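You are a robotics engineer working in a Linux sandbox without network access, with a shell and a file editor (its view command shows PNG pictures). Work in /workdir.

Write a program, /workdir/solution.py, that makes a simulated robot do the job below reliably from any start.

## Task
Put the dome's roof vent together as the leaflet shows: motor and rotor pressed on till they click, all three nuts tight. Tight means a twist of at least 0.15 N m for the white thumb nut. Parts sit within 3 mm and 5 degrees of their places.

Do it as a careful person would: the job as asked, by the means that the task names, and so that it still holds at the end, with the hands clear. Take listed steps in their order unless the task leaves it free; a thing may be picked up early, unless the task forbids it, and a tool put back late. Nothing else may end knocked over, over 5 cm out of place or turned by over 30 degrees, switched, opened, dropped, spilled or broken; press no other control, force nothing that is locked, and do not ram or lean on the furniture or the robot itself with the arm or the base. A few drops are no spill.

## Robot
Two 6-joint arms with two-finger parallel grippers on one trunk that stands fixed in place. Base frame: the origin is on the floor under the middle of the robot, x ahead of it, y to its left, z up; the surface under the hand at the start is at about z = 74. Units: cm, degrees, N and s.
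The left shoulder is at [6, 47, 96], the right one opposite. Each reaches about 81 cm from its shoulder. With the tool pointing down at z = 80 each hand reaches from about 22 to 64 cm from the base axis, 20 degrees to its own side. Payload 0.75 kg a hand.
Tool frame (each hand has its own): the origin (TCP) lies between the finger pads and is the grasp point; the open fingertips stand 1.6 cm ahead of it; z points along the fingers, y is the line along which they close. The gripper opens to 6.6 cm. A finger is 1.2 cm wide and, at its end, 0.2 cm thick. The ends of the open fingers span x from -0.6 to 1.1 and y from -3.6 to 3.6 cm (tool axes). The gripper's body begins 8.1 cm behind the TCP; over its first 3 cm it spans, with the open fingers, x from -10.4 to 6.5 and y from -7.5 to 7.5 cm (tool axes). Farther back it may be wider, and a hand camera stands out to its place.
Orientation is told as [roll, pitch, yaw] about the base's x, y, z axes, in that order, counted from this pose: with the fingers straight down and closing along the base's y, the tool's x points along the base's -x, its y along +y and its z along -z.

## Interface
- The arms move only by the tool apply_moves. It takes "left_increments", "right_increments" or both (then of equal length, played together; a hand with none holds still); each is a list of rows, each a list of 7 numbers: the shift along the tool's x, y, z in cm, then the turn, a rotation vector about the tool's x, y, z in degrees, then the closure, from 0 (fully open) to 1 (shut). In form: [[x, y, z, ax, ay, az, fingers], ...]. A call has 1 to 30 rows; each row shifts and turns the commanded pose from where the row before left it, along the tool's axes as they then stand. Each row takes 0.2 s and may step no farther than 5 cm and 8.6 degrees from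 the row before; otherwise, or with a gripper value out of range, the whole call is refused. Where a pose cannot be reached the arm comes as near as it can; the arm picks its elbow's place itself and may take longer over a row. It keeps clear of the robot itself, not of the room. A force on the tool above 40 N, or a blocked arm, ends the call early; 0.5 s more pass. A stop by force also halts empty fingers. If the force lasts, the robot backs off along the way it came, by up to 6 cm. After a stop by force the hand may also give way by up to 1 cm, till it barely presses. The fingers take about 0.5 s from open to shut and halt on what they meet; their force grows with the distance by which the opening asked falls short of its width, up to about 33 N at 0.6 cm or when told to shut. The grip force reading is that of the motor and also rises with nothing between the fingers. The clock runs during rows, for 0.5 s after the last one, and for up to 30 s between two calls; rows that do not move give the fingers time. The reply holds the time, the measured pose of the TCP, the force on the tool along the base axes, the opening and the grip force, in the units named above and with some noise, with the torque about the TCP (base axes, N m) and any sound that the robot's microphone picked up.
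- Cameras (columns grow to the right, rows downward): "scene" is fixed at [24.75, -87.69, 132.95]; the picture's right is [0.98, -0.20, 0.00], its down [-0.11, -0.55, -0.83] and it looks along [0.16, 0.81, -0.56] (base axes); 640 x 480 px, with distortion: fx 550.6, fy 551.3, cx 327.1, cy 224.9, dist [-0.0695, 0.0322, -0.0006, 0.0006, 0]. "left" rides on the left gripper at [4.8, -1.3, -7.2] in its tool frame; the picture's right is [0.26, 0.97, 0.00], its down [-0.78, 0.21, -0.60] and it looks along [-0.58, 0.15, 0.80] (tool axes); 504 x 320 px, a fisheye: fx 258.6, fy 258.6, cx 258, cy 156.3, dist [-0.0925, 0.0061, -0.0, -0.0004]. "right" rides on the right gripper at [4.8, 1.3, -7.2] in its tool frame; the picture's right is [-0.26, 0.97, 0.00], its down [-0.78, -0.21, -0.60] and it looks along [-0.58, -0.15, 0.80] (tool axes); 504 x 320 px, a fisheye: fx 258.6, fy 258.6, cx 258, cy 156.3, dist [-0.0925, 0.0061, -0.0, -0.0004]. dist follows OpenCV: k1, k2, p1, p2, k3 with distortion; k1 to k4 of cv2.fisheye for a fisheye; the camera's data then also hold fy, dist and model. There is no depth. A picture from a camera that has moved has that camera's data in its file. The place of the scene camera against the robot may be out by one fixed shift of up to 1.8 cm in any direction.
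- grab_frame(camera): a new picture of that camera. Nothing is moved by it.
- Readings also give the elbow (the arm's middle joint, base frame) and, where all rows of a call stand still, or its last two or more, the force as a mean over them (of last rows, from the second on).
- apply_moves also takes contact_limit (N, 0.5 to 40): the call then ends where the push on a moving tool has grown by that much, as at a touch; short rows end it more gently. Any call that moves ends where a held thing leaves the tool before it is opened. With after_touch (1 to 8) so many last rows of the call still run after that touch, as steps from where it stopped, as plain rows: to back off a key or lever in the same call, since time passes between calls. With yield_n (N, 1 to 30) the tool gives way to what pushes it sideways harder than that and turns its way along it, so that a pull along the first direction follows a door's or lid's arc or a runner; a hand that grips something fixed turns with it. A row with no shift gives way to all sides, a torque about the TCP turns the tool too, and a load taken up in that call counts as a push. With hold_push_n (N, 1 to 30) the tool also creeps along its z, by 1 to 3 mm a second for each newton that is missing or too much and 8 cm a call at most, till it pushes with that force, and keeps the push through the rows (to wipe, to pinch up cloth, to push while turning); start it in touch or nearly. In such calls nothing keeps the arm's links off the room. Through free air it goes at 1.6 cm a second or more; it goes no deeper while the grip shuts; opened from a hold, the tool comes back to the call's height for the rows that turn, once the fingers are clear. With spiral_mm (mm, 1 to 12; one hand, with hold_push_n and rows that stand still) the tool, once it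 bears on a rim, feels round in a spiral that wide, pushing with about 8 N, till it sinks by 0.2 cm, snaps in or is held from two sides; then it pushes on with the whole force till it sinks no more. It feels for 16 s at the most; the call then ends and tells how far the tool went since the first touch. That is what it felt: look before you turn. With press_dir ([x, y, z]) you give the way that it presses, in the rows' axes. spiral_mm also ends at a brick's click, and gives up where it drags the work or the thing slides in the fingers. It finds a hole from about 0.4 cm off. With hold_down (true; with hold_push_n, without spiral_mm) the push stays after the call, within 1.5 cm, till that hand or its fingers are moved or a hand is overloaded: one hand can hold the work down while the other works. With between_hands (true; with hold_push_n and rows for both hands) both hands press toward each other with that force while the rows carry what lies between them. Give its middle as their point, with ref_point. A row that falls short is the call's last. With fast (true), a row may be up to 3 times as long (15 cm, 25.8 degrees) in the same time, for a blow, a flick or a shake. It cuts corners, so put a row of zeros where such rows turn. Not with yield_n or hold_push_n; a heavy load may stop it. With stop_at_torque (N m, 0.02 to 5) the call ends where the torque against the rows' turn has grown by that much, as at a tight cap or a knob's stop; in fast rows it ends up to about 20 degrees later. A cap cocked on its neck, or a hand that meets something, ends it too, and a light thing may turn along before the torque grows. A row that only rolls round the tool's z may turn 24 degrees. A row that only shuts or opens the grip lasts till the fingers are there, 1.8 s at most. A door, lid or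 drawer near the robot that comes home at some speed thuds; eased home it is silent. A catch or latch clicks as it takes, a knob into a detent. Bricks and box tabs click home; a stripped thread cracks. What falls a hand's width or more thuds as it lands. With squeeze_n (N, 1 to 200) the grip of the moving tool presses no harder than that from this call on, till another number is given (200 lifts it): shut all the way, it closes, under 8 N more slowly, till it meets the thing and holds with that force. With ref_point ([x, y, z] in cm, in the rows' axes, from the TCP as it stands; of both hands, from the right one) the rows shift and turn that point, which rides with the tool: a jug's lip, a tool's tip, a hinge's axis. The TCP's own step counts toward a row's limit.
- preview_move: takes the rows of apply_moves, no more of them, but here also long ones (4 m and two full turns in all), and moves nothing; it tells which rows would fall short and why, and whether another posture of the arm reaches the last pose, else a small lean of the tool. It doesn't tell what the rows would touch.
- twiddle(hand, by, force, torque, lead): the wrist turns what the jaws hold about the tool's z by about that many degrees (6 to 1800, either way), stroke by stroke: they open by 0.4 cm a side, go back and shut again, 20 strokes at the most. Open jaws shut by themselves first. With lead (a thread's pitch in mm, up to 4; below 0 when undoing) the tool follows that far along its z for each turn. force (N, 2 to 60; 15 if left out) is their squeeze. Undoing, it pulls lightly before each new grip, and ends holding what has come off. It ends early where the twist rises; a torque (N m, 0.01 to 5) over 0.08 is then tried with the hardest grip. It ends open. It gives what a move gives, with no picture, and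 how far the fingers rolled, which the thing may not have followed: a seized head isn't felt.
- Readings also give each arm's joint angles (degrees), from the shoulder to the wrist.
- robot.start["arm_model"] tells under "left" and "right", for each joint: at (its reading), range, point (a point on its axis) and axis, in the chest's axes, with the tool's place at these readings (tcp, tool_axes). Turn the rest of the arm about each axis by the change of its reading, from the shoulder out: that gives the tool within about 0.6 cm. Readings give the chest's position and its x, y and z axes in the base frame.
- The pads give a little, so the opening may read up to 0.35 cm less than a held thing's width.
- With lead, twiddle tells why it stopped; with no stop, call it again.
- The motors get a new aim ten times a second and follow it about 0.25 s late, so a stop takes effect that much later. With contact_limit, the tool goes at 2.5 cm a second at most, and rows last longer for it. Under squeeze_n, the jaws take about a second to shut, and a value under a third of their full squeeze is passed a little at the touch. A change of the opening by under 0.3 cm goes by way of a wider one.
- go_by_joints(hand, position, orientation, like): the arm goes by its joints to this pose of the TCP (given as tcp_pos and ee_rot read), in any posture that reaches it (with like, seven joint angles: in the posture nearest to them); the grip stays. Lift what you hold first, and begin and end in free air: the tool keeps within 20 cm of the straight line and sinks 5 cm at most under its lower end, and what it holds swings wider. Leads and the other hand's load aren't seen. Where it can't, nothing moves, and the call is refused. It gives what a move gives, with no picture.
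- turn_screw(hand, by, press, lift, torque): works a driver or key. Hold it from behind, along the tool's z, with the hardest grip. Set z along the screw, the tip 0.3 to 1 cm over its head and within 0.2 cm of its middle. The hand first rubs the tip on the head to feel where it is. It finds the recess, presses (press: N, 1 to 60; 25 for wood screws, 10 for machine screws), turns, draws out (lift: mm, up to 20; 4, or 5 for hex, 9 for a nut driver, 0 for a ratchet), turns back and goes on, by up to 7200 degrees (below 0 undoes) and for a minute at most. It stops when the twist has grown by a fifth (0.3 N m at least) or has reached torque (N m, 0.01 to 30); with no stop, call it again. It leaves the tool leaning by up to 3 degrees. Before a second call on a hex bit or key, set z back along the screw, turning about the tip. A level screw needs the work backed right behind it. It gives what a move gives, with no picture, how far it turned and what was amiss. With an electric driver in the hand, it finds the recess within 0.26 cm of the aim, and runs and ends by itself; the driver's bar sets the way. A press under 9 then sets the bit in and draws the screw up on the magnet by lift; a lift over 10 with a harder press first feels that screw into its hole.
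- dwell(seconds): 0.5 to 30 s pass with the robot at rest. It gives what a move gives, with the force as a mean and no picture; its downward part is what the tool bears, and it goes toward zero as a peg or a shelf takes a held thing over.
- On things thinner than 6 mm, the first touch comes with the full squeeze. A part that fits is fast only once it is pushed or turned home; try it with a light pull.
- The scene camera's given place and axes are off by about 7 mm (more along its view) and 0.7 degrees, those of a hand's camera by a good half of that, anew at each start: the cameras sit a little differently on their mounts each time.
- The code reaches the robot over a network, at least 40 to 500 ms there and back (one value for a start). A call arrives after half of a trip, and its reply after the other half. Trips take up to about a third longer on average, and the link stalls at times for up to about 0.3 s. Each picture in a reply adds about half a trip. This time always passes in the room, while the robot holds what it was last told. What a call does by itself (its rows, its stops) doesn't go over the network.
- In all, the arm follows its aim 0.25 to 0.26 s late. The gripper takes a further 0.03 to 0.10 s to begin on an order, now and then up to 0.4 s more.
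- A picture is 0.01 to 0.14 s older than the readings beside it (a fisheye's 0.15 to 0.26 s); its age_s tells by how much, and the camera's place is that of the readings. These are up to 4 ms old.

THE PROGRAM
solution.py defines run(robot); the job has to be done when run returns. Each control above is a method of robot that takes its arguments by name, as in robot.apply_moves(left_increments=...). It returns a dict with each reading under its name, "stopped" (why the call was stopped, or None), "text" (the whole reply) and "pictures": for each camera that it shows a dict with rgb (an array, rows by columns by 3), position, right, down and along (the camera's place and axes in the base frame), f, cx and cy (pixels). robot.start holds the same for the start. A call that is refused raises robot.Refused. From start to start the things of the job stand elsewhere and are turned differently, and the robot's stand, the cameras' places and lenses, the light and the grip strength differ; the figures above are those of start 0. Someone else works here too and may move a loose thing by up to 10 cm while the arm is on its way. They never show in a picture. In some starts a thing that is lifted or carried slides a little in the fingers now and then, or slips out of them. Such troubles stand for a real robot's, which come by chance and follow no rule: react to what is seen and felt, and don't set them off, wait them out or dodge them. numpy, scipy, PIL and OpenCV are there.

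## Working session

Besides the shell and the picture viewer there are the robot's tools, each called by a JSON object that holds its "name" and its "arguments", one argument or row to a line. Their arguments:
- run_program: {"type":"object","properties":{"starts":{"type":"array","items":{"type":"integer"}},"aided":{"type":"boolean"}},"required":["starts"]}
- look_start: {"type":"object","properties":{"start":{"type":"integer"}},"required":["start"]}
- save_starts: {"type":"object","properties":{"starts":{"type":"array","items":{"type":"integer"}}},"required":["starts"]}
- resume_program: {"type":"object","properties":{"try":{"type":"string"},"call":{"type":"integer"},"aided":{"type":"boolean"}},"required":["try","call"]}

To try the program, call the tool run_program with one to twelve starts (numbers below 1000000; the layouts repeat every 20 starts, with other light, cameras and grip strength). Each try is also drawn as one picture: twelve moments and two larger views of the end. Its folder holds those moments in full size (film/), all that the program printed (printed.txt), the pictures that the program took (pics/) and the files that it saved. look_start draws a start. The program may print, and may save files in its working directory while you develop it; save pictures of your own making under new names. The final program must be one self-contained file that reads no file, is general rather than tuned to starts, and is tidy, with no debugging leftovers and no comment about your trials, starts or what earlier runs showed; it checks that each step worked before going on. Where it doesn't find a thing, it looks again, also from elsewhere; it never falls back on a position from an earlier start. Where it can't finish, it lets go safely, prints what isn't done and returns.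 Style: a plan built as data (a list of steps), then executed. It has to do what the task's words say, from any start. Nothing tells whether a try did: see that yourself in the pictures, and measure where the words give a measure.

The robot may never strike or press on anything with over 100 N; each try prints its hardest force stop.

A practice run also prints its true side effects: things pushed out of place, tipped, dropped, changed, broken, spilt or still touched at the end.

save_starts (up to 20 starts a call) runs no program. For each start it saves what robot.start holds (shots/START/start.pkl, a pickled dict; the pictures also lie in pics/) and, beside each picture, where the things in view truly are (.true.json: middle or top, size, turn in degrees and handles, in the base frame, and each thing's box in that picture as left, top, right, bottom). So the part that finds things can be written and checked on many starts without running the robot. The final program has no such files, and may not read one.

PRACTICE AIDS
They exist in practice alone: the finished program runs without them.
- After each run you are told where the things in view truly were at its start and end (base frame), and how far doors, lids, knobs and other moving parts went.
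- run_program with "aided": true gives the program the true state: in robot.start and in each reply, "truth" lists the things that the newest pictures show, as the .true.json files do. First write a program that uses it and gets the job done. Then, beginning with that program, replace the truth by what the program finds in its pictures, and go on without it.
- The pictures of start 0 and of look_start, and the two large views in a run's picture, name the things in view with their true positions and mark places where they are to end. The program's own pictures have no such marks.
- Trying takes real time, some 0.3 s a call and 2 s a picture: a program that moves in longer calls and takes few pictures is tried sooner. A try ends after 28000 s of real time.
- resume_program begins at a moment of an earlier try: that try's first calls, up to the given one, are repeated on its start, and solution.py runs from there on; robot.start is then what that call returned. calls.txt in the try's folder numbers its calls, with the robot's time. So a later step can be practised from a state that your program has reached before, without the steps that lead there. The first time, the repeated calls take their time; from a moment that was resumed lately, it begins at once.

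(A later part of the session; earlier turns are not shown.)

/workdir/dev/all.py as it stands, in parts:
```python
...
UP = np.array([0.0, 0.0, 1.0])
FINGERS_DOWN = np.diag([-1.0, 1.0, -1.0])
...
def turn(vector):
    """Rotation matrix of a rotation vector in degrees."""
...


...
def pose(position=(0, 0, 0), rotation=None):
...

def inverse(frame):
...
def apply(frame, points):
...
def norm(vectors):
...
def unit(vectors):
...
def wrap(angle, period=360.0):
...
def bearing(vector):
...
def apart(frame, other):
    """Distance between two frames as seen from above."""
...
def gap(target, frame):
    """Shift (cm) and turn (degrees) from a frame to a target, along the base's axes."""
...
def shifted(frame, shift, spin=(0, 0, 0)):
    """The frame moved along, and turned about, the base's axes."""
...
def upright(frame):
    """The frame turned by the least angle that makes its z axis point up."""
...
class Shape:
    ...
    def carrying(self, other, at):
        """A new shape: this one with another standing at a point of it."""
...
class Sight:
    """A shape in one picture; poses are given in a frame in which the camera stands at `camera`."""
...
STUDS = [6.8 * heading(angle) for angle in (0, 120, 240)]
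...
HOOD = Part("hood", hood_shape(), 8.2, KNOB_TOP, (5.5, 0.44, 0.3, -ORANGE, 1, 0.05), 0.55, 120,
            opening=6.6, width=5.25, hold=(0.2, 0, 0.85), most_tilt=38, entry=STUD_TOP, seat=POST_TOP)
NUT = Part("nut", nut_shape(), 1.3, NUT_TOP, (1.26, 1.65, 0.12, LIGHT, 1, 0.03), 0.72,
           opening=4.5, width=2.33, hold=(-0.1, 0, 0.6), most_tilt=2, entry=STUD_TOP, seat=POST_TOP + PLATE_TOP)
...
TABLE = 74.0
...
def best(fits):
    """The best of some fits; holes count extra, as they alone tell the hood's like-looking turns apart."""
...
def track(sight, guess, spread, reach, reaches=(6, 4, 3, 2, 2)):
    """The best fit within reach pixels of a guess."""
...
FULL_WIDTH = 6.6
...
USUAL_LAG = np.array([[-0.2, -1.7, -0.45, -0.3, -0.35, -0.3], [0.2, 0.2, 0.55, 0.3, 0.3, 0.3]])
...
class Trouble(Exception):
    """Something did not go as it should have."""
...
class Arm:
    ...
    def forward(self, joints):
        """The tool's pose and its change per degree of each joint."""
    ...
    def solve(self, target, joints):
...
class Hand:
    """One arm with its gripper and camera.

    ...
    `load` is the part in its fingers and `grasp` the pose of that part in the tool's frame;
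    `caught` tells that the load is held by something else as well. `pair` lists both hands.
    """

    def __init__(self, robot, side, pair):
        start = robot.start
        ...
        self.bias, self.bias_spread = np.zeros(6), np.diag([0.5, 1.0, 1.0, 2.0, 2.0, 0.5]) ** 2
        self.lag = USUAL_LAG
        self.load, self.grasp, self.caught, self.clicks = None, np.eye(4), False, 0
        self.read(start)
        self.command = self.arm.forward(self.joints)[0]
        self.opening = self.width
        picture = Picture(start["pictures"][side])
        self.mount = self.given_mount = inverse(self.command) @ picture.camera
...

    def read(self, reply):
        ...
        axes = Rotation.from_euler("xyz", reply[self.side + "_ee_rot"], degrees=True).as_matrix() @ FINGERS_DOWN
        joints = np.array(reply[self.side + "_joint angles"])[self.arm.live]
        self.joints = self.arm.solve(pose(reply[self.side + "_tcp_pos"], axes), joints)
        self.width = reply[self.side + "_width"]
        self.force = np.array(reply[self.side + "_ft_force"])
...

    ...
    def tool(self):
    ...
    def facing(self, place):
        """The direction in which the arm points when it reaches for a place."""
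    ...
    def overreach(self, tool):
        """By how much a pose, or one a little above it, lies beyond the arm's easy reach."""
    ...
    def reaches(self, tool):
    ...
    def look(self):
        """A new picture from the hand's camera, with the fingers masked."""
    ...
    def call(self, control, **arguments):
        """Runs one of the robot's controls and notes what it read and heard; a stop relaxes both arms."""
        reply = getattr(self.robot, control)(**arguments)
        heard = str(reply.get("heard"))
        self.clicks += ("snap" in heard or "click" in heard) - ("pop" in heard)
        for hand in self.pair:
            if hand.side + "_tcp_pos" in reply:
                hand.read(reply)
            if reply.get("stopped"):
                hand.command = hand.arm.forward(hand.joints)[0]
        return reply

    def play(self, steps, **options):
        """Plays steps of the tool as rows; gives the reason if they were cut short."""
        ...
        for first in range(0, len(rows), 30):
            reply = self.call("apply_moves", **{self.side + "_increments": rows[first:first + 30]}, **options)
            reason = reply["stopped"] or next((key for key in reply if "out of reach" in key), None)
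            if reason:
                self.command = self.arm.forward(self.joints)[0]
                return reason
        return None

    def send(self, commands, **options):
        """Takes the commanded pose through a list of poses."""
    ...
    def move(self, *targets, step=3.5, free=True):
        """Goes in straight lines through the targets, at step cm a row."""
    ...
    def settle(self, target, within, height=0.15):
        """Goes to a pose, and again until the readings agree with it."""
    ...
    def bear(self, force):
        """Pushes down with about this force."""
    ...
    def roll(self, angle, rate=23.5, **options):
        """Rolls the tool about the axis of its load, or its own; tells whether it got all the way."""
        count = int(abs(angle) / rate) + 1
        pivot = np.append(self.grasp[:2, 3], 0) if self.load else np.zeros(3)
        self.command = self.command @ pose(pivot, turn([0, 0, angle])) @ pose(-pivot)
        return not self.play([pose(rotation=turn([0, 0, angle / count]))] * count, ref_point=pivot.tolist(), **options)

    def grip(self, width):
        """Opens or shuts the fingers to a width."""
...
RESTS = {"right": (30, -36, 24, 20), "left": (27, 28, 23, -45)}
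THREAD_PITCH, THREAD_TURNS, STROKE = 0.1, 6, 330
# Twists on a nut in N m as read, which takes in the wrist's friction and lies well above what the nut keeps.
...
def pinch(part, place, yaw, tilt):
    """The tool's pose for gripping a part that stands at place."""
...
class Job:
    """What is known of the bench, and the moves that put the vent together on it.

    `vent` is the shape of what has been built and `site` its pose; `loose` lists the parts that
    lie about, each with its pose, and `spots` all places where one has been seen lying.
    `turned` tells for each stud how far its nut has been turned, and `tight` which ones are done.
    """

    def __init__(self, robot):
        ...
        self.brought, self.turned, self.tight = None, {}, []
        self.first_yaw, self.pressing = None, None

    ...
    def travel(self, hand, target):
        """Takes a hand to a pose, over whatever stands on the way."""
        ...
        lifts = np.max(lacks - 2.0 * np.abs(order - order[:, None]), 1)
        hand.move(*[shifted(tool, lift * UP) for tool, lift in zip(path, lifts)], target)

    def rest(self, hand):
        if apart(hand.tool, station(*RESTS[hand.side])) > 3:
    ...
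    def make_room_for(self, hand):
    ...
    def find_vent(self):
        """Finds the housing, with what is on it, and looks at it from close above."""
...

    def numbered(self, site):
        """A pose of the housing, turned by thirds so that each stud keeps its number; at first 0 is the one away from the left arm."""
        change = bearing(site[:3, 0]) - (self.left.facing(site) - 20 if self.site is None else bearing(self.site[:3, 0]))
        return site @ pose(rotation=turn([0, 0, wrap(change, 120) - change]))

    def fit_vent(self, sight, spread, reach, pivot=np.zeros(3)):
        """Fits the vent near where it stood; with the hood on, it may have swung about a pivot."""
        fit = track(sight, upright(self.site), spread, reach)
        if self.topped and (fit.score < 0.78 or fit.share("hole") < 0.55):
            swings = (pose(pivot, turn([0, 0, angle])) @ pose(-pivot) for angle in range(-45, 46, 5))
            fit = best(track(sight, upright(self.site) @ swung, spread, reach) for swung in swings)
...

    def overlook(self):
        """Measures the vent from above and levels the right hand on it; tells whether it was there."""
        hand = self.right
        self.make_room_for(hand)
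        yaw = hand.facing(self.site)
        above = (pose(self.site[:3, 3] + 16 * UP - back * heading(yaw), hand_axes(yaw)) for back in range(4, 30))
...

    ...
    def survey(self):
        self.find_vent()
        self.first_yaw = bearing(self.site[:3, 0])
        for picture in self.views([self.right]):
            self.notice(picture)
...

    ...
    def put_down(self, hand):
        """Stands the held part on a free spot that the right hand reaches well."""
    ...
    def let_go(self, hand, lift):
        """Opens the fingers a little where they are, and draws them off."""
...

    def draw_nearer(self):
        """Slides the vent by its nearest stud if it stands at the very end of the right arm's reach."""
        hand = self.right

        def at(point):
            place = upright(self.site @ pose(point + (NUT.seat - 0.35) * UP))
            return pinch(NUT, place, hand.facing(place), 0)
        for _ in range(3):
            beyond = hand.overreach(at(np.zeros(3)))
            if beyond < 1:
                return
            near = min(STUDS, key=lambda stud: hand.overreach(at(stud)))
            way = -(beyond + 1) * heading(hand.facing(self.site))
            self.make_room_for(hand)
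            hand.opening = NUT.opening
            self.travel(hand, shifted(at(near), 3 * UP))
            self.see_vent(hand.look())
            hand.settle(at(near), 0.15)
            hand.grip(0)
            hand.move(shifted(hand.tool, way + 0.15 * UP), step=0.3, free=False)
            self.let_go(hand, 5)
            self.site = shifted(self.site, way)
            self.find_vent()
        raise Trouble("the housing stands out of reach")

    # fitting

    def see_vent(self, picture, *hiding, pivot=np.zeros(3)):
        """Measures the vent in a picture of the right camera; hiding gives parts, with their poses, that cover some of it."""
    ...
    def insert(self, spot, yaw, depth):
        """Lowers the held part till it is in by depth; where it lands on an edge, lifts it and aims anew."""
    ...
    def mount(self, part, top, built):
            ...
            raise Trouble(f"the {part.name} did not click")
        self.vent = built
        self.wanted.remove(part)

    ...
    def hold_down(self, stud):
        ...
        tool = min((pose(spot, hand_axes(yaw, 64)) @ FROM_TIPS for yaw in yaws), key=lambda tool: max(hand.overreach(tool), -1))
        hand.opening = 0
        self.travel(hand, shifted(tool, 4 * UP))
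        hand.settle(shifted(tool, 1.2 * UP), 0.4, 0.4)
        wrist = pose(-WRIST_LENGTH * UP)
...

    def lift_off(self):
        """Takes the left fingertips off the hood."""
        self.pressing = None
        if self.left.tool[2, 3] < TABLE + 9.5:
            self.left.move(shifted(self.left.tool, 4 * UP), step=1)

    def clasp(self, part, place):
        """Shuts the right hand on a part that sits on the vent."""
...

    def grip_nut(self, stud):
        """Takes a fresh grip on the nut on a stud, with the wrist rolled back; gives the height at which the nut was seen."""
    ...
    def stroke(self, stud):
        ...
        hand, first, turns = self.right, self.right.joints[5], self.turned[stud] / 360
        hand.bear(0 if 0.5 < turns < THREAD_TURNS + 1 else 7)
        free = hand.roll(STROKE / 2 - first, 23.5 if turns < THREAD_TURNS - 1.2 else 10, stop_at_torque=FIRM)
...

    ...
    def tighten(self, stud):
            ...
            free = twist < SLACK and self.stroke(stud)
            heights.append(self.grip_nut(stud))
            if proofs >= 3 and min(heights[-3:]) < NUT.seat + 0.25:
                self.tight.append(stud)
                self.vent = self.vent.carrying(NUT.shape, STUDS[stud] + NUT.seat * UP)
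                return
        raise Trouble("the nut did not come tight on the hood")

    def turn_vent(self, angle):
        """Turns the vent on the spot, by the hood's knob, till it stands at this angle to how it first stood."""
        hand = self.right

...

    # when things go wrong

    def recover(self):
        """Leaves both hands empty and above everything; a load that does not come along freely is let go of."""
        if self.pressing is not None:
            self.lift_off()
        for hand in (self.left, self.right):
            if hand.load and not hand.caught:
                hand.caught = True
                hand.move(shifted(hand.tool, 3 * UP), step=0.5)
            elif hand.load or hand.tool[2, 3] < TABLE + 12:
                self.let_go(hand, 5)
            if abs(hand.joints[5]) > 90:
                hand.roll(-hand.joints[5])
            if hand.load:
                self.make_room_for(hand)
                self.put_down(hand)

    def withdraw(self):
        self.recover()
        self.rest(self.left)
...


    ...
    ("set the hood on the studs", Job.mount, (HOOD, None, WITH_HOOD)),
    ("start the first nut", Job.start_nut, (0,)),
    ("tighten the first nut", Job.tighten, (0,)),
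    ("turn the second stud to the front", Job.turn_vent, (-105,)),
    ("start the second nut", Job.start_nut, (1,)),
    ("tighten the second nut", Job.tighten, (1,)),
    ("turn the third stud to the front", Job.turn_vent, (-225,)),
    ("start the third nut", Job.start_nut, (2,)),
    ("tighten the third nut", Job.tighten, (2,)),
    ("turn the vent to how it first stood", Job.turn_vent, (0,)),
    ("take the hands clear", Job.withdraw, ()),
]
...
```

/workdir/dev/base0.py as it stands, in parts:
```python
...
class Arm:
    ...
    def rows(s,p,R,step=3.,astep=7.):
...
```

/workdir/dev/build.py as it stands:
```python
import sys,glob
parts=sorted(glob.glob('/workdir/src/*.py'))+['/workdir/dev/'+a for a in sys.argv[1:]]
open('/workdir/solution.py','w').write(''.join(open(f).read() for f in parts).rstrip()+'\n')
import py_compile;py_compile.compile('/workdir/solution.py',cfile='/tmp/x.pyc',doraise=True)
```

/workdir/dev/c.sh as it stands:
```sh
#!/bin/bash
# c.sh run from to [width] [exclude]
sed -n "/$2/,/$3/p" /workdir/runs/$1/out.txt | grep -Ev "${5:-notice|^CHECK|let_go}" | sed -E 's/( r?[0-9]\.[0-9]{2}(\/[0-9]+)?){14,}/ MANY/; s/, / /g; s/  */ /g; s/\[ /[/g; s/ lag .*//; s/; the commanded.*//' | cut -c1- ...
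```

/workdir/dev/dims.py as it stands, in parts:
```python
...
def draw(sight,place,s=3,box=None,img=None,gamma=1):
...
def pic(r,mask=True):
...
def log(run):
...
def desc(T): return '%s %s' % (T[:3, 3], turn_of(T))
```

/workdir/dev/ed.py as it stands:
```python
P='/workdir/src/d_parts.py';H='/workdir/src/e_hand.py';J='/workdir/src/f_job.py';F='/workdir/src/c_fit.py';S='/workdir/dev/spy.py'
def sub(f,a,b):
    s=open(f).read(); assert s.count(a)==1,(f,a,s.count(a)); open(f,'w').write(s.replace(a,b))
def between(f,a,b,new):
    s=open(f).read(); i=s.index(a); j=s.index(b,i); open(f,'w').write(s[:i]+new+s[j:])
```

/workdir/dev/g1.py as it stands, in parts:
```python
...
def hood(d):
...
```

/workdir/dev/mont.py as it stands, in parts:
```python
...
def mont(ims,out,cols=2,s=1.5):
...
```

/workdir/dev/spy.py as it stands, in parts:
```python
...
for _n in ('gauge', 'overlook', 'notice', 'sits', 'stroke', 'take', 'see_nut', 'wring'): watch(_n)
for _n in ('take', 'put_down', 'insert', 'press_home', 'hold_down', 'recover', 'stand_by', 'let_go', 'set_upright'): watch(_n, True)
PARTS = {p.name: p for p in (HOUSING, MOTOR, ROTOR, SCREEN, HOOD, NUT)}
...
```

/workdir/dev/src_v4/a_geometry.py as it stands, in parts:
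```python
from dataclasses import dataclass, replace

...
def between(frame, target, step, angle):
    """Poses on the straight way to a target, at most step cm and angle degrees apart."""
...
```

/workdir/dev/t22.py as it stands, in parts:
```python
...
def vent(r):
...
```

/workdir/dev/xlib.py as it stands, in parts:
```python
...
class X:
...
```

{"name": "run_program", "arguments": {
  "starts": [111],
  "aided": true
}}

```text
start 111: the program ran to its end; ended at 21 s after 21 calls; force stops 0; side effects: none; picture: runs/039_start111/film.png
truly, at the start (base frame, cm): vent housing middle [49.2, -13.1, 77.8], turned -90.0 degrees; insect screen middle [50.4, -36.2, 75.4], turned -82.0 degrees; solar hood middle [50.7, 5.8, 75.0], turned -90.0 degrees; fan motor middle [29.4, -21.7, 75.7], turned -56.0 degrees; fan rotor middle [34.0, -30.4, 75.0], turned -87.0 degrees; white thumb nut middle [32.7, 9.7, 74.8], turned -98.0 degrees; white thumb nut middle [28.4, 0.5, 74.8], turned -92.0 degrees; white thumb nut middle [38.4, -2.9, 74.8], turned -113.0 degrees; brass post middle [35.7, -59.2, 79.8], turned -90.0 degrees; brass post middle [40.7, -59.2, 79.8], turned -90.0 degrees; green mosaic pane middle [54.7, -52.9, 79.4], turned 0.0 degrees; yellow mosaic pane middle [54.7, -56.5, 79.4], turned 0.0 degrees; brass post middle [35.7, -64.2, 79.8], turned -90.0 degrees; brass post middle [40.7, -64.2, 79.8], turned -90.0 degrees; vent leaflet middle [72.0, -31.2, 87.3], turned -90.0 degrees; purple mosaic pane middle [54.7, -60.1, 79.4], turned 0.0 degrees
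truly, at the end (base frame, cm): vent housing middle [49.2, -13.1, 77.8], turned -90.0 degrees; insect screen middle [50.4, -36.2, 75.4], turned -82.0 degrees; solar hood middle [50.7, 5.8, 75.0], turned -90.0 degrees; fan motor middle [29.4, -21.7, 75.7], turned -56.0 degrees; fan rotor middle [34.0, -30.4, 75.0], turned -87.0 degrees; white thumb nut middle [32.7, 9.7, 74.8], turned -98.0 degrees; white thumb nut middle [28.4, 0.5, 74.8], turned -92.0 degrees; white thumb nut middle [38.4, -2.9, 74.8], turned -113.0 degrees; vent leaflet middle [72.0, -31.2, 87.3], turned -90.0 degrees; green mosaic pane middle [54.7, -52.9, 79.4], turned 0.0 degrees; brass post middle [35.7, -59.2, 79.8], turned -90.0 degrees; brass post middle [40.7, -59.2, 79.8], turned -90.0 degrees; yellow mosaic pane middle [54.7, -56.5, 79.4], turned 0.0 degrees; brass post middle [35.7, -64.2, 79.8], turned -90.0 degrees
ight_ft_force: [1.9, 2.8, 0.5]
right_torque: [-0.14, 0.07, 0.05]
right_width: 6.6
right_gripper_force: 0.0
right_joint angles: [43.0, 16.0, 0.0, 103.8, -0.3, 60.8, 22.5]
right_elbow: [16.21, -37.51, 123.19]
chest position: [0.0, -0.0, 96.01]
chest axes: [[1.
after sync cmd-joints [ 0.17 -1.05 -0.01  0.05 -0.1  -0.01]
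synced cmd-joints [ 0.22  0.03 -1.3   0.09  0.55  0.23]
synced cmd-joints [ 0.22 -2.05  0.26  0.1  -0.35  0.53]
8.1 t: 8.9
left_tcp_pos: [28.22, 6.76, 108.73]
left_ee_rot: [0.7, 0.4, -0.1]
left_ft_force: [1.2, -1.3, 1.2]
left_torque: [0.03, 0.0, 0.01]
left_width: 6.6
left_gripper_force: 0.0
left_joint angles: [61.1, 22.9, 0.0, 52.8, 0.0, 105.0, 61.0]
left_elbow: [14.31, 32.0, 121.31]
right_tcp_pos: [35.04, -20.12, 87.71]
right_ee_rot: [-0.9, 1.4, 20.8]
right_ft_force: [4.2, 1.6, -0.8]
right_torque: [-0.03, 0.0, 0.03]
right_width: 6.6
right_gripper_force: 0.1
right_joint angles: [43.0, 16.8, 0.0, 104.0, -0.4, 60.9, 22.3]
right_elbow: [16.49, -37.19, 122.99]
chest position: [0.0, -0.0, 96.01]
chest axes: [[1.
after sync cmd-joints [ 0.21 -1.86 -0.16  0.05 -0.22  0.35]
synced cmd-joints [-0.13 -0.01 -1.47  0.12  0.87 -0.42]
synced cmd-joints [-0.14 -2.34  0.78 -0.07 -0.94  0.56]
True
stop cmd-joints [-0.04 -2.02  0.13 -0.09 -0.12  0.64]
stopped cmd-joints [ 0.03  0.22 -1.41  0.02  0.57 -0.23]
stopped cmd-joints [-0.27 -2.25  0.41  0.12 -0.42 -0.19]
the right hand was stopped (stopped in row 2 (right hand): the force on the tool changed by as much as was asked; the commanded pose now lies on the row's line, as far along as the tool got)
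stop cmd-joints [0. 0. 0. 0. 0. 0.]
stopped cmd-joints [ 0.13  1.26 -1.27 -0.05  0.14 -0.05]
stopped cmd-joints [ 0.14 -1.36  1.01 -0.08 -1.26  0.76]
18.2 t: 19.1
left_tcp_pos: [28.22, 6.76, 108.73]
left_ee_rot: [0.7, 0.4, -0.1]
left_ft_force: [0.3, -0.5, -0.2]
left_torque: [0.03, 0.02, -0.02]
left_width: 6.6
left_gripper_force: 0.1
left_joint angles: [61.1, 22.9, 0.0, 52.9, 0.1, 105.0, 61.0]
left_elbow: [14.31, 32.0, 121.31]
right_tcp_pos: [34.84, -19.63, 86.86]
right_ee_rot: [-1.6, -1.3, -79.4]
right_ft_force: [4.0, 4.1, 0.5]
right_torque: [-0.08, 0.16, -0.05]
right_width: 6.6
right_gripper_force: 0.0
right_joint angles: [43.6, 18.1, 0.0, 103.8, -0.2, 60.1, 123.1]
right_elbow: [16.9, -36.71, 122.69]
chest position: [0.0, -0.0, 96.01]
chest axe
after sync cmd-joints [ 0.14 -1.14  0.01 -0.11 -0.11  0.17]
synced cmd-joints [ 0.24 -0.16 -0.77 -0.07  0.17  0.06]
synced cmd-joints [ 0.21 -2.37  0.78 -0.04 -0.88  0.48]
```

```bash
cd /workdir && cat > /tmp/e.py <<'E'
import sys; sys.path.insert(0,'/workdir/dev')
from ed import *
sub(H,'''    `caught` tells that the load is held by something else as well. `pair` lists both hands.
''','''    `caught` tells that the load is held by something else as well, and `adrift` that the commanded
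    pose is known only roughly, as it is after a stop. `pair` lists both hands.
''')
sub(H,'''        self.lag = USUAL_LAG
''','''        self.lag, self.adrift = USUAL_LAG, False
''')
sub(H,'''        joints = np.array(reply[self.side + "_joint angles"])[self.arm.live]
        self.joints = self.arm.solve(pose(reply[self.side + "_tcp_pos"], axes), joints)
''','''        self.angles = list(reply[self.side + "_joint angles"])
        self.joints = self.arm.solve(pose(reply[self.side + "_tcp_pos"], axes), np.array(self.angles)[self.arm.live])
''')
sub(H,'''        reply = getattr(self.robot, control)(**arguments)
''','''        try:
            reply = getattr(self.robot, control)(**arguments)
        except self.robot.Refused as refusal:
            reply = {"stopped": f"refused: {refusal}"}
''')
sub(H,'''                hand.command = hand.arm.forward(hand.joints)[0]
        return reply
''','''                hand.command, hand.adrift = hand.arm.forward(hand.joints)[0], True
        return reply

    def anchor(self):
        """Gives the arm its commanded pose outright, so that this is known exactly again."""
        if self.adrift:
            self.adrift = False
            orientation = Rotation.from_matrix(self.command[:3, :3] @ FINGERS_DOWN).as_euler("xyz", degrees=True)
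            self.call("go_by_joints", hand=self.side, position=self.command[:3, 3].tolist(),
                      orientation=orientation.tolist(), like=self.angles)
''')
sub(H,'''                self.command = self.arm.forward(self.joints)[0]
                return reason
''','''                self.command, self.adrift = self.arm.forward(self.joints)[0], True
                return reason
''')
sub(H,'''        count = int(abs(angle) / rate) + 1
        pivot = np.append(self.grasp[:2, 3], 0) if self.load else np.zeros(3)
''','''        pivot = np.append(self.grasp[:2, 3], 0) if self.load else np.zeros(3)
        count = int(abs(angle) / min(rate, max(13 / max(norm(pivot), 0.1), 8.4))) + 1
''')
sub(J,'''        hand.move(*[shifted(tool, lift * UP) for tool, lift in zip(path, lifts)], target)
''','''        hand.move(*[shifted(tool, lift * UP) for tool, lift in zip(path, lifts)], target)
        hand.anchor()
''')
sub(J,'hand.bear(0 if 0.5 < turns','hand.bear(2 if 0.5 < turns')
E
python3 /tmp/e.py; python3 dev/n.py 037_start43 | cut -c1-1500; python3 dev/n.py 038_start109 | cut -c1-1000
```

```text
# /workdir/runs/037_start43

== start the first nut: | S n2.0/77 h-90 L-0 R3 z0.48 tw0.04 331 [ck6 call 181 t207.1 r294]
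== tighten the first nut: | S n1.9/118 h-89 L0 R11 z0.93 tw0.06 660 | S n1.8/160 h-88 L-0 R9 z0.94 tw-0.02 988 | S n1.7/-166 h-88 L-0 R12 z0.74 tw0.05 1317 | S n1.6/-137 h-87 L-1 R11 z0.53 tw-0.03 1646 | S n1.5/-107 h-86 L14 R13 z0.70 tw0.05 1976 <! 232 294.0 apply_moves tq> | S! n1.5/4 h-85 L3 R-0 z0.58 tw-0.16 2240 | W0.31 n1.5/-29 h-85 L11 R5 z0.58 tw0.21 2296 | W0.35 n1.5/-40 h-85 L12 R3 z0.46 tw0.31 2352 | W0.32 n1.5/-46 h-85 L12 R4 z0.56 tw0.32 2408 [ck7 call 275 t359.6 r696]
== turn the second stud to the front: [ck8 call 294 t387.6 r742]
== start the second nut: | S n2.0/36 h165 L0 R9 z0.65 tw0.04 329 [ck9 call 336 t435.5 r818]
== tighten the second nut: | S n1.9/72 h166 L0 R12 z0.97 tw0.06 658 | S n1.8/116 h167 L0 R9 z0.89 tw0.02 987 | S n1.7/161 h168 L-0 R13 z0.68 tw0.07 1317 | S n1.6/-154 h168 L-1 R14 z0.50 tw0.04 1645 | S n1.5/-110 h169 L14 R13 z0.52 tw0.04 1975 <! 388 524.2 apply_moves tq> | S! n1.5/-23 h169 L2 R-0 z0.41 tw-0.15 2263 | W0.35 n1.5/-52 h169 L13 R8 z0.25 tw0.35 2319 | W0.34 n1.5/-66 h169 L14 R5 z0.51 tw0.15 2375 | W0.35 n1.5/-73 h169 L13 R7 z0.41 tw0.10 2431 [ck10 call 430 t588.9 r1248]
== turn the third stud to the front: [ck11 call 465 t642.2 r1348]
== start the third nut: | S n2.0/27 h48 L-0 R16 z0.97 tw0.06 330 [ck12 call 536 t727.0 r1466]
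== tighten the third nut: | S n1.9/71 h48 L1 R16 z0.99 tw0.09 659 | S n1.8/115 h49 L-1 R8 z0.86 tw0.02 988 | S n1.7/161 h49 L-1 R12 z0.72 tw0.04 1317 | S n1.6/-154 h49 L-0 R14 z0.60 tw-0.00 1646 | S n1.6/-109 h49 L12 R14 z0.53 tw0.03 1975 | S! n1.5/-60 h49 L13 R12 z0.46 tw0.35 2303 | W0.37 n1.5/-80 h49 L12 R9 z0.39 tw0.28 2359 | W0.38 n1.5/-87 h49 L12 R5 z0.34 tw0.27 2415 | W0.30 n1.5/-94 h49 L12 R7 z0.46 tw0.30 2471 [ck13 call 629 t879.7 r1901]
== turn the vent to how it first stood: [ck14 call 648 t908.7 r1953]
== take the hands clear: <The vent is put together.>
# /workdir/runs/038_start109

== start the first nut: | S n2.0/72 h-90 L-1 R10 z0.94 tw-0.00 328 [ck6 call 230 t242.5 r523]
== tighten the first nut: | S n1.9/116 h-90 L0 R1 z1.12 tw0.05 657 | S n1.8/159 h-91 L0 R3 z1.17 tw0.09 987 | S n1.8/-157 h-93 L1 R-3 z1.09 tw0.01 1317 | S n1.7/-121 h-95 L0 R-3 z0.98 tw0.01 1646 | S n1.9/-91 h-93 L10 R-3 z1.16 tw0.05 1975 | S! n1.5/-52 h-93 L11 R-3 z0.50 tw0.34 2303 | W0.45 n1.5/-58 h-93 L10 R8 z0.62 tw0.45 2317 | W0.45 n1.5/-66 h-93 L11 R6 z0.51 tw0.45 2359 [ck7 call 309 t371.6 r840]
== turn the second stud to the front: [ck8 call 328 t398.1 r878]
== start the second nut: | S n2.0/113 h163 L-0 R16 z1.11 tw0.06 329 [ck9 call 380 t451.1 r950]
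== tighten the second nut: | S n1.9/157 h165 L0 R0 z1.04 tw0.06 658 | S n1.8/-158 h162 L-0 R2 z1.13 tw0.05 987 | S n1.8/-123 h163 L-1 R-1 z0.98 tw0.07 1317 | S n1.6/-94 h158 L0 R2 z0.94 tw0.03 1645 | S n1.5/-67 h160 L13 R1 z0.40 tw0.03 1975 <! 428 531.7 apply_moves tq> | S! n1.5/23 h162 L4 R-3 z0.57 tw-0.20 2258 | W0.35 n1.5/-15 h162 L10 R6 z0.49 tw0.35 2314 | W0.42 n1.5/-40 h161 L11 R4 z0.39 tw0.42 2356 [ck10 call 457 t573.1 r1238]
== turn the third stud to the front: [ck11 call 476 t599.8 r1281]
== start the third nut: | S n2.0/94 h49 L-0 R11 z0.90 tw0.05 329 [ck12 call 542 t675.2 r1368]
== tighten the third nut: | S n1.9/117 h49 L-0 R3 z1.06 tw0.05 658 | S n1.8/156 h34 L1 R2 z0.99 tw0.04 987 | S n1.7/-159 h33 L-0 R4 z0.97 tw0.07 1315 | S n1.6/-114 h32 L-1 R4 z0.73 tw0.06 1644 | S n1.6/-70 h32 L10 R4 z0.70 tw0.05 1973 | S! n1.5/-21 h32 L12 R0 z0.65 tw0.37 2301 | W0.40 n1.5/-43 h32 L11 R11 z0.67 tw0.40 2357 | W0.42 n1.5/-47 h32 L12 R4 z0.44 tw0.42 2399 [ck13 call 627 t804.8 r1678]
== turn the vent to how it first stood: [ck14 call 647 t833.2 r1726]
== take the hands clear: <The vent is put together.>
```

```bash
cd /workdir && cat > /tmp/e.py <<'E'
import sys; sys.path.insert(0,'/workdir/dev')
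from ed import *
sub('/workdir/src/a_geometry.py','from dataclasses','from contextlib import suppress\nfrom dataclasses')
sub(H,'''        try:
            reply = getattr(self.robot, control)(**arguments)
        except self.robot.Refused as refusal:
            reply = {"stopped": f"refused: {refusal}"}
''','''        reply = getattr(self.robot, control)(**arguments)
''')
between(H,'        if self.adrift:\n','    def play','''        position = self.command[:3, 3].tolist()
        orientation = Rotation.from_matrix(self.command[:3, :3] @ FINGERS_DOWN).as_euler("xyz", degrees=True).tolist()
        with suppress(self.robot.Refused):
            reply = self.call("go_by_joints", hand=self.side, position=position, orientation=orientation, like=self.angles)
            self.adrift = bool(reply["stopped"])

''')
sub(H,'''            reply = self.call("apply_moves", **{self.side + "_increments": rows[first:first + 30]}, **options)
''','''            try:
                reply = self.call("apply_moves", **{self.side + "_increments": rows[first:first + 30]}, **options)
            except self.robot.Refused as refusal:
                reply = {"stopped": str(refusal)}
''')
sub(J,'''        hand.anchor()
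''','''        if hand.adrift:
            hand.anchor()
''')
E
python3 /tmp/e.py; dev/c.sh 038_start110 "rotor" "CHECK 14" 190 | head -60; grep -a "left the tool\|heard" runs/0*/moves.txt | grep -av "snap\|click" | cut -c1-60,170-330 | head -30
```

```text
== press the rotor onto the shaft till it clicks
> 36 56.6 take right rotor [34.07 -29.86 74.03] y-43.8 t[-0. -0.]
 45 take True r0.89 r0.89 0.85/107 0.82/101 0.87/78 G [0.48 -0. 2.87] [-0.1 -0.1] TRUE [35.2 -30.3 75.0] y-114 t0 | [47.7 -12.8 77.8] y-88 t0 
press the rotor onto the shaft till it clicks: the rotor left the fingers
> 46 72.7 recover
 ! 47 73.8 apply_moves {'stopped': 'stopped in row 1 (right hand): the held thing left the tool
press the rotor onto the shaft till it clicks: the right hand was stopped (stopped in row 1 (right hand): the held thing left the tool
> 47 73.8 recover
 52 overlook True 0.72/377 TRUE [47.7 -12.8 77.8] y-88 t0 b[0. -0.1 2.4 -0.3]
 54 sits 0.85/295 TRUE [49.2 -13.4 78.4] y-127 t42 | [47.7 -12.8 77.8] y-88 t0 
press the rotor onto the shaft till it clicks: no rotor was found
> 75 129.2 recover
 78 overlook True 0.71/477 TRUE [47.7 -12.8 77.8] y-88 t0 b[0. -0.1 2.3 -0.3]
 80 sits 0.81/289 TRUE [49.2 -13.4 78.4] y-127 t42 | [47.7 -12.8 77.8] y-88 t0 
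press the rotor onto the shaft till it clicks: no rotor was found
Not done: press the rotor onto the shaft till it clicks; set the screen on its ledge; set the hood on the studs; start the first nut; tighten the first nut; turn the second stud to the front
runs/006_start0/moves.txt:75 68.3 apply_m r {'right_incremen: 'pop'}
runs/015_start1/moves.txt:192 205.2 apply_m r {'right_incremed': 'stopped in row 4 (right hand): the held thing left the tool; the commanded pose is now the measured one'}
runs/022_start0/moves.txt:18 27.4 mount/travel/move r ents=1ped in row 8 (right hand): the held thing left the tool; the commanded pose is now the measured one'}
runs/023_start0/moves.txt:107 128.6 mount/travel/move r ents': 'stopped in row 8 (right hand): the held thing left the tool; the commanded pose is now the measured one'}
runs/030_start44/moves.txt:317 544.1 run/main/roll r ents=9 4.0 {'stopped': 'stopped in row 9 (right hand): the held thing left the tool; the commanded pose is now the measured one'}
runs/038_start101/moves.txt:21 27.9 set_on/travel/move r ent 'stopped in row 8 (right hand): the held thing left the tool; the commanded pose is now the measured one'}
runs/038_start110/moves.txt:47 73.8 let_go/bear/move r ents= 'stopped in row 1 (right hand): the held thing left the tool; the commanded pose is now the measured one'}
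```

```bash
cd /workdir && cat > /tmp/e.py <<'E'
import sys; sys.path.insert(0,'/workdir/dev')
from ed import *
sub(J,'''    `vent` is the shape of what has been built and `site` its pose; `loose` lists the parts that
    lie about, each with its pose, and `spots` all places where one has been seen lying.
''','''    `vent` is the shape of what has been built, `site` its pose and `home` the pose in which it was built;
    `loose` lists the parts that lie about, each with its pose, and `spots` all places where one has been seen.
''')
sub(J,'self.first_yaw, self.pressing = None, None','self.home, self.pressing = None, None')
sub(J,'''        self.first_yaw = bearing(self.site[:3, 0])
''','')
between(J,'    def numbered','    def fit_vent','''    def numbered(self, site):
        """A pose of the housing, turned by thirds so that each stud keeps its number; at first 0 is the one in front."""
        change = bearing(site[:3, 0]) - (self.front(site) if self.site is None else bearing(self.site[:3, 0]))
        return site @ pose(rotation=turn([0, 0, wrap(change, 120) - change]))

    def front(self, site):
        """The direction, from the vent's middle, that lies towards the right arm and away from the left."""
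        return (self.left.facing(site) + self.right.facing(site) - 180) / 2

''')
between(J,'    def draw_nearer','    # fitting','''    def draw_nearer(self):
        """Slides the vent by its nearest stud if it stands too far from an arm to be worked on."""
        hand = self.right

        def at(stud):
            place = upright(self.site @ pose(stud + (NUT.seat - 0.35) * UP))
            return pinch(NUT, place, hand.facing(place), 0)
        for _ in range(3):
            way = np.zeros(3)
            for arm in hand.pair * 3:
                out = (self.site[:3, 3] + way - arm.arm.shoulder) * [1, 1, 0]
                way -= max(norm(out) - WORKING_REACH[arm.side], 0) * unit(out)
            if norm(way) < 2:
                return
            near = min(STUDS, key=lambda stud: hand.overreach(at(stud)))
            self.make_room_for(hand)
            hand.opening = NUT.opening
            self.travel(hand, shifted(at(near), 3 * UP))
            self.see_vent(hand.look())
            hand.settle(at(near), 0.15)
            hand.grip(0)
            hand.move(shifted(hand.tool, way + 0.15 * UP), step=0.3, free=False)
            self.let_go(hand, 5)
            self.site = shifted(self.site, way)
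            self.find_vent()
        raise Trouble("the housing stands out of reach")

''')
sub(J,'THREAD_PITCH, THREAD','WORKING_REACH = {"right": 55.5, "left": 77.0}  # from a shoulder to the middle of the vent\nTHREAD_PITCH, THREAD')
sub(J,'''        self.vent = built
''','''        self.vent, self.home = built, self.site
''')
sub(J,'''        hand = self.right
        self.draw_nearer()
        if stud not in self.turned''','''        hand = self.right
        self.present(stud)
        if stud not in self.turned''')
sub(J,'''        hand.opening = 0
        self.travel(hand, shifted(tool, 4 * UP))
''','''        if not hand.reaches(tool):
            raise Trouble("the vent stands out of the left hand's reach")
        hand.opening = 0
        self.travel(hand, shifted(tool, 4 * UP))
''')
sub(J,'''            heights.append(self.grip_nut(stud))
            if proofs >= 3 and min(heights[-3:]) < NUT.seat + 0.25:
                self.tight.append(stud)
                self.vent = self.vent.carrying(NUT.shape, STUDS[stud] + NUT.seat * UP)
                return
''','''            heights.append(self.grip_nut(stud))
            if proofs >= 3 and min(heights[-3:]) < NUT.seat + 0.25:
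                self.tight.append(stud)
                self.vent = self.vent.carrying(NUT.shape, STUDS[stud] + NUT.seat * UP)
                return
            self.present(stud, 2)
            if not self.right.load:
                self.grip_nut(stud)
''')
between(J,'    def turn_vent','    # when things go wrong','''    def present(self, stud, leeway=1.5):
        """Turns a stud to the front, where the right hand works on it while the left holds the vent."""
        self.place_vent(self.front(self.home) - bearing(STUDS[stud]), leeway)

    def restore(self):
        self.place_vent(bearing(self.home[:3, 0]), 0.7)

    def place_vent(self, yaw, leeway):
        """Turns and slides the vent by the hood's knob till it stands at home with this yaw."""
        hand = self.right

        def knob(lift):
            place = upright(self.site @ pose((HOOD.seat + lift) * UP))
            return pinch(HOOD, place, hand.facing(place) - spin / 2, 0)
        for _ in range(4):
            spin = wrap(yaw - bearing(self.site[:3, 0]))
            if abs(spin) < 20 * leeway and apart(self.site, self.home) < 1.5 + leeway:
                return
            self.lift_off()
            if hand.load:
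                self.let_go(hand, 3)
            self.make_room_for(hand)
            self.draw_nearer()
            hand.roll(spin / 2 - hand.joints[5])
            hand.opening = FULL_WIDTH
            self.travel(hand, knob(3))
            for lift in (2, 0):
                self.see_vent(hand.look())
                hand.settle(knob(lift), 0.2, 0.2)
            self.clasp(HOOD, self.site @ pose(HOOD.seat * UP))
            hand.bear(0)
            hand.roll(-spin, 8)
            if apart(self.site, self.home) > 1.2:
                hand.move(shifted(hand.tool, gap(self.home, self.site)[:3] * [1, 1, 0]), step=0.4, free=False)
            self.site = upright(hand.tool @ hand.grasp) @ pose(-HOOD.seat * UP)
            self.let_go(hand, 4)
            self.find_vent()
        raise Trouble("the vent did not turn with the hand")

''')
between(J,'    def recover','    def withdraw','''    def recover(self):
        """Leaves both hands empty and above everything; a load that does not come along freely is let go of."""
        self.lift_off()
        for hand in (self.left, self.right):
            if hand.load and not hand.caught:
                hand.caught = True
                hand.move(shifted(hand.tool, 3 * UP), step=0.5)
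            elif hand.load or hand.tool[2, 3] < TABLE + 12:
                self.let_go(hand, 5)
        for hand in (self.left, self.right):
            if abs(hand.joints[5]) > 90:
                self.make_room_for(hand)
                hand.roll(-hand.joints[5])
            if hand.load:
                self.make_room_for(hand)
                self.put_down(hand)

''')
between(J,'    def lift_off','    def clasp','''    def lift_off(self):
        """Takes the left fingertips off the hood."""
        if self.pressing is not None:
            self.pressing = None
            self.left.move(shifted(self.left.tool, 4 * UP), step=1)

''')
between(J,'    ("start the first nut"','    ("take the hands clear"','''    ("start the first nut", Job.start_nut, (0,)),
    ("tighten the first nut", Job.tighten, (0,)),
    ("start the second nut", Job.start_nut, (1,)),
    ("tighten the second nut", Job.tighten, (1,)),
    ("start the third nut", Job.start_nut, (2,)),
    ("tighten the third nut", Job.tighten, (2,)),
    ("turn the vent back to how it stood", Job.restore, ()),
''')
sub(H,'''        if reason:
            raise Trouble(f"the {self.side} hand was stopped ({reason})")
''','''        if "left the tool" in str(reason):
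            self.send(between(self.command, commands[0], 4.8, 8.4) + commands[1:])
        elif reason:
            raise Trouble(f"the {self.side} hand was stopped ({reason})")
''')
sub(S,"'set_upright')","'set_upright', 'place_vent')")
E
python3 /tmp/e.py; python3 dev/build.py; dev/c.sh 038_start101 "set the hood" "CHECK 14" 200 | head -40; dev/c.sh 038_start115 "set the screen" "recover" 200 | head -30
```

```text
== set the hood on the studs
> 178 172.3 take right hood [51.87 3.47 73.91] y-4.8 t[-0. -0.]
 190 take True r0.86 0.90/204 0.89/171 0.89/151 G [1.02 0.04 2.27] [-31.7 -2.2] TRUE [50.5 5.9 75.0] y-90 t0 | [48.0 -14.2 77.8] y-90 t0 
> 191 186.8 stand_by
> 192 190.3 insert [0. 0. 0.] 62.30 0.60
 194 gauge RAISED 0.84/152 0.35/270 0.39/179 0.59/183 G [1.01 0.03 2.29] [-31.3 -2.1] TRUE [47.8 -14.2 84.0] y-90 t2 | [48.0 -14.2 77.8] y-90 t0 
set the hood on the studs: the hood and the housing were not both seen from the side
> 194 190.3 recover
> 199 199.5 put_down right
 ! 200 202.2 apply_moves {'right hand out of reach approached as far as the arm can': "row 10 (row 10: the arm can't take that pose from this posture; short by 1.4 cm and 1.0 degrees)"}
set the hood on the studs: the right hand was stopped (right hand out of reach approached as far as the arm can)
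> 200 202.2 recover
 205 overlook True 0.72/369 TRUE [48.0 -14.2 77.8] y-90 t0 b[-0.1 -0.1 -1.1 -0.4]
> 205 207.8 stand_by
 207 sits 0.28/270 0.46/322 0.43/190 TRUE [32.4 -20.9 75.0] y-93 t0 | [48.0 -14.2 77.8] y-90 t0 
> 210 217.9 take right hood [32.78 -21.17 73.93] y-8.3 t[0. 0.]
 224 take True r0.85 r0.85 0.89/206 0.90/192 0.90/162 G [0.76 -0.03 2.72] [1.2 0.3] TRUE [32.4 -20.8 75.0] y-93 t0 | [48.0 -14.2 77.8] y-90 t0 
> 225 233.8 stand_by
> 226 237.5 insert [0. 0. 0.] 62.17 0.60
 228 gauge RAISED 0.88/162 0.27/258 0.36/333 0.29/315 G [0.76 -0.03 2.73] [1.1 0.2] TRUE [48.1 -14.5 83.7] y-91 t2 | [48.0 -14.2 77.8] y-90 t0 
set the hood on the studs: the hood and the housing were not both seen from the side
> 228 237.5 recover
> 233 246.7 put_down right
 243 overlook True 0.74/370 TRUE [48.0 -14.2 77.8] y-90 t0 b[-0.1 -0. -1. -0.5]
> 243 259.1 stand_by
 245 sits 0.28/259 0.64/125 0.43/129 TRUE [31.6 -21.4 75.0] y-92 t0 | [48.0 -14.2 77.8] y-90 t0 
> 245 262.9 take right hood [31.73 -21.83 73.92] y-7.2 t[0. 0.]
 256 take True r0.85 r0.86 0.88/208 0.89/189 0.91/163 G [0.67 -0.02 2.54] [0.6 0.1] TRUE [31.6 -21.4 75.0] y-92 t0 | [48.0 -14.2 77.8] y-90 t0 
> 257 279.0 stand_by
> 258 282.6 insert [0. 0. 0.] 62.28 0.60
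 260 gauge RAISED 0.88/163 0.52/269 0.55/190 0.57/190 G [0.66 -0.02 2.55] [1.2 0.2] TRUE [48.1 -14.5 83.6] y-90 t1 | [48.0 -14.2 77.8] y-90 t0 
set the hood on the studs: the hood and the housing were not both seen from the side
Not done: set the hood on the studs; start the first nut; tighten the first nut; turn the second stud to the front; start the second nut; tighten the second nut; turn the third stud to the front; star
== set the screen on its ledge
> 79 101.3 take right screen [53.42 -33.55 73.77] y-0.0 t[0. 0.]
 91 take True r0.57 r0.59 0.70/80 0.63/85 0.61/83 0.76/68 G [0.23 5.86 3.36] [-0.7 -4.1] TRUE [52.5 -35.0 75.4] y-92 t0 | [48.2 -14.2 77.8] y-90 t0 
> 92 117.5 insert [0. 0. 0.] 33.62 0.60
 93 gauge [0.11 0.31 9.26] y133.9 t[-0.3 -0. ] 0.47/68 0.79/161 G [0.22 5.84 3.36] [-0.4 -4.4] TRUE [48.3 -14.8 85.5] y-75 t5 | [48.2 -14.2 77.8] y-90 t0 
 95 gauge [-0.09 0.02 5.57] y133.7 t[0.6 -0.2] 0.61/66 0.75/88 G [0.26 5.85 3.4 ] [-0.1 -4.8] TRUE [48.2 -14.5 81.8] y-75 t4 | [48.2 -14.2 77.8] y-90 t0 
 98 gauge [-0.07 -0.01 4.59] y133.9 t[-0.2 -0.2] 0.68/68 0.77/75 G [0.23 5.85 3.4 ] [-0.3 -4.6] TRUE [48.1 -14.6 80.9] y-74 t5 | [48.2 -14.2 77.8] y-90 t0 
 100 gauge [0.05 -0.1 4.14] y133.8 t[1. -6.3] 0.75/40 0.62/70 G [0.25 6.03 2.88] [3.5 0.1] TRUE [48.2 -14.7 79.9] y-74 t3 | [48.2 -14.2 77.8] y-90 t0 
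 102 gauge [0.18 -0.23 4.32] y133.9 t[0.7 -2.8] 0.81/66 0.84/67 G [0.57 6.41 3.47] [5.8 1.2] TRUE [48.6 -15.0 80.6] y-74 t5 | [48.2 -14.2 77.8] y-90 t0 
 105 gauge [0.07 -0.1 4.67] y133.7 t[-0.5 -0.2] 0.81/64 0.85/76 G [0.66 6.37 3.46] [5.9 1.2] TRUE [48.9 -15.0 80.9] y-73 t7 | [48.2 -14.2 77.8] y-90 t0 
 107 gauge [0.08 -0.13 4.62] y132.8 t[0.2 -0.8] 0.78/63 0.85/76 G [0.71 6.38 3.48] [6.5 1.1] TRUE [49.0 -15.0 80.9] y-73 t7 | [48.3 -14.2 77.8] y-90 t0 
 111 gauge [0.04 -0.23 3.55] y132.5 t[3.8 0. ] 0.93/29 0.80/68 G [0.65 6.47 3.53] [9.6 -0.9] TRUE [49.2 -15.0 80.0] y-72 t7 | [48.5 -14.2 77.8] y-89 t0 
 117 sits 0.74/170 TRUE [49.2 -15.3 79.1] y-72 t14 | [48.5 -14.2 77.8] y-89 t0 
set the screen on its ledge: the screen was not seen in its seat
> 117 141.7 recover
set the screen on its ledge: no screen was found
> 145 190.4 recover
set the screen on its ledge: no screen was found
> 171 240.4 recover
set the screen on its ledge: no screen was found
Not done: set the screen on its ledge; set the hood on the studs; start the first nut; tighten the first nut; turn the second stud to the front; start the second nut; tighten the second nut; turn the 
== take the hands clear
> 197 290.5 recover
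```

```bash
cd /workdir && cat > dev/t25.py <<'E'
from v import *
import time
L=log('038_start101')
ims=[]
rng=np.random.default_rng(0)
for n in (194,228,260):
    r=at(L,n);P=pic(r);q=[x for x in L if x['n']<n and x['side']=='right'][-1];Q=pic(q)
    guess=inverse(r['site'])@Q.tool@q['grasp'];S=Sight(P,HOOD.shape);g=r['site_left']@guess
    spread=[1.5,1.5,1.5,4,4,4]
    t0=time.time();fs=[track(S,g@pose(rng.normal(0,1.5,3),turn(rng.normal(0,2,3))),spread,40,(10,7,5,3,2,2)) for i in range(30)]
    f=best(fs);print(n,time.time()-t0,np.round(sorted(x.score for x in fs),2),desc(inverse(g)@f.place),inverse(P.camera)[:3,:3]@(f.place-g)[:3,3],apply(inverse(P.camera),g[:3,3]))
    ims+=[draw(S,g,2),draw(S,f.place,2)]
mont(ims[:2],'/workdir/pics/b.png',2,.8)
E
cd dev && python3 t25.py; head -3 ../runs/038_start101/out.txt
```

```text
194 1.4328858852386475 [0.21 0.27 0.27 0.27 0.28 0.29 0.29 0.29 0.33 0.54 0.55 0.72 0.72 0.72 0.72 0.72 0.73 0.73 0.73 0.73 0.73 0.73 0.73 0.73 0.73 0.73 0.73 0.73 0.73 0.73] [0.769 1.21  0.847] [-4.278  0.09   8.337] [ 1.255  0.608 -0.909] [-2.548  5.246 22.812]
228 1.3998427391052246 [0.19 0.19 0.2  0.23 0.23 0.24 0.25 0.26 0.27 0.28 0.29 0.29 0.29 0.29 0.3  0.3  0.3  0.35 0.35 0.49 0.67 0.67 0.67 0.67 0.67 0.67 0.67 0.67 0.67 0.67] [0.794 0.93  0.993] [-3.994  2.234  8.682] [ 1.112  0.837 -0.738] [-2.725  4.591 22.99 ]
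260 1.2391149997711182 [0.23 0.23 0.25 0.26 0.28 0.29 0.3  0.3  0.3  0.31 0.31 0.31 0.32 0.33 0.33 0.52 0.52 0.66 0.66 0.66 0.66 0.66 0.66 0.66 0.66 0.66 0.66 0.66 0.66 0.66] [0.825 1.014 0.969] [-3.385  1.771  8.882] [ 1.183  0.802 -0.78 ] [-2.751  4.895 23.076]
[(True, array([ 4.13,  1.8 , -6.98])), (True, array([ 4.66, -0.93, -7.62]))]
CHECK 0 0 t 0 real 0 lag [-0.2 -1.7 -0.4 -0.3 -0.4 -0.3  0.2  0.2  0.6  0.3  0.3  0.3]
== find the housing and the parts
```

View /workdir/pics/b.png

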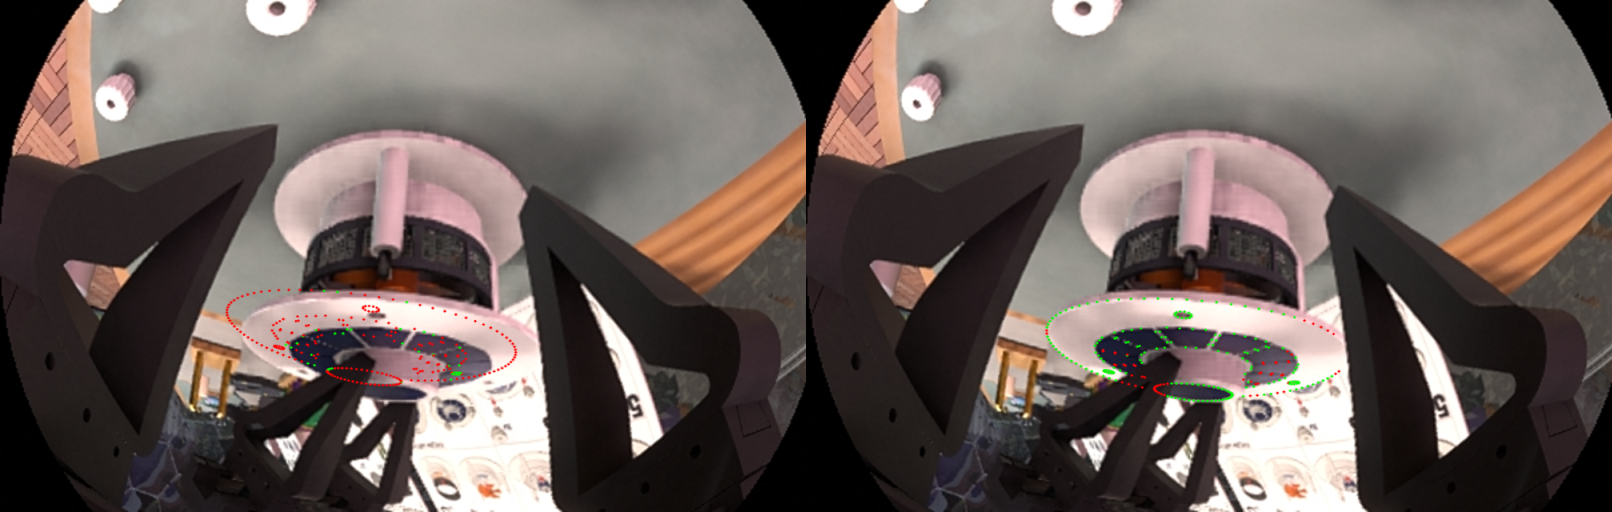

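```bash
cd /workdir && tail -qn1 runs/038*/printed.txt | head -12; cat > dev/t26.py <<'E'
from v import *
L=log('038_start115')
ims=[]
R=[r for r in L if 79<r['n']<=99]
print([(r['n'],r['where'][-1]) for r in R])
for r in [R[0],R[1],R[4],R[5]]:
    ims.append(cv2.resize((255*(r['rgb'][:,:,::-1]/255)**.6).astype(np.uint8),None,fx=2,fy=2,interpolation=cv2.INTER_CUBIC))
mont(ims,'/workdir/pics/b.png',2,.95)
E
cd dev && python3 t26.py
```

```text
 real 703 cpu 38
 real 561 cpu 20
 real 741 cpu 30
 real 743 cpu 33
 real 920 cpu 36
 real 1149 cpu 37
 real 1731 cpu 57
 real 323 cpu 27
 real 1463 cpu 39
 real 1131 cpu 31
 real 794 cpu 41
 real 515 cpu 37
[(81, 'take'), (84, 'take'), (87, 'take'), (89, 'take'), (91, 'take'), (93, 'gauge'), (95, 'gauge'), (98, 'gauge')]
```

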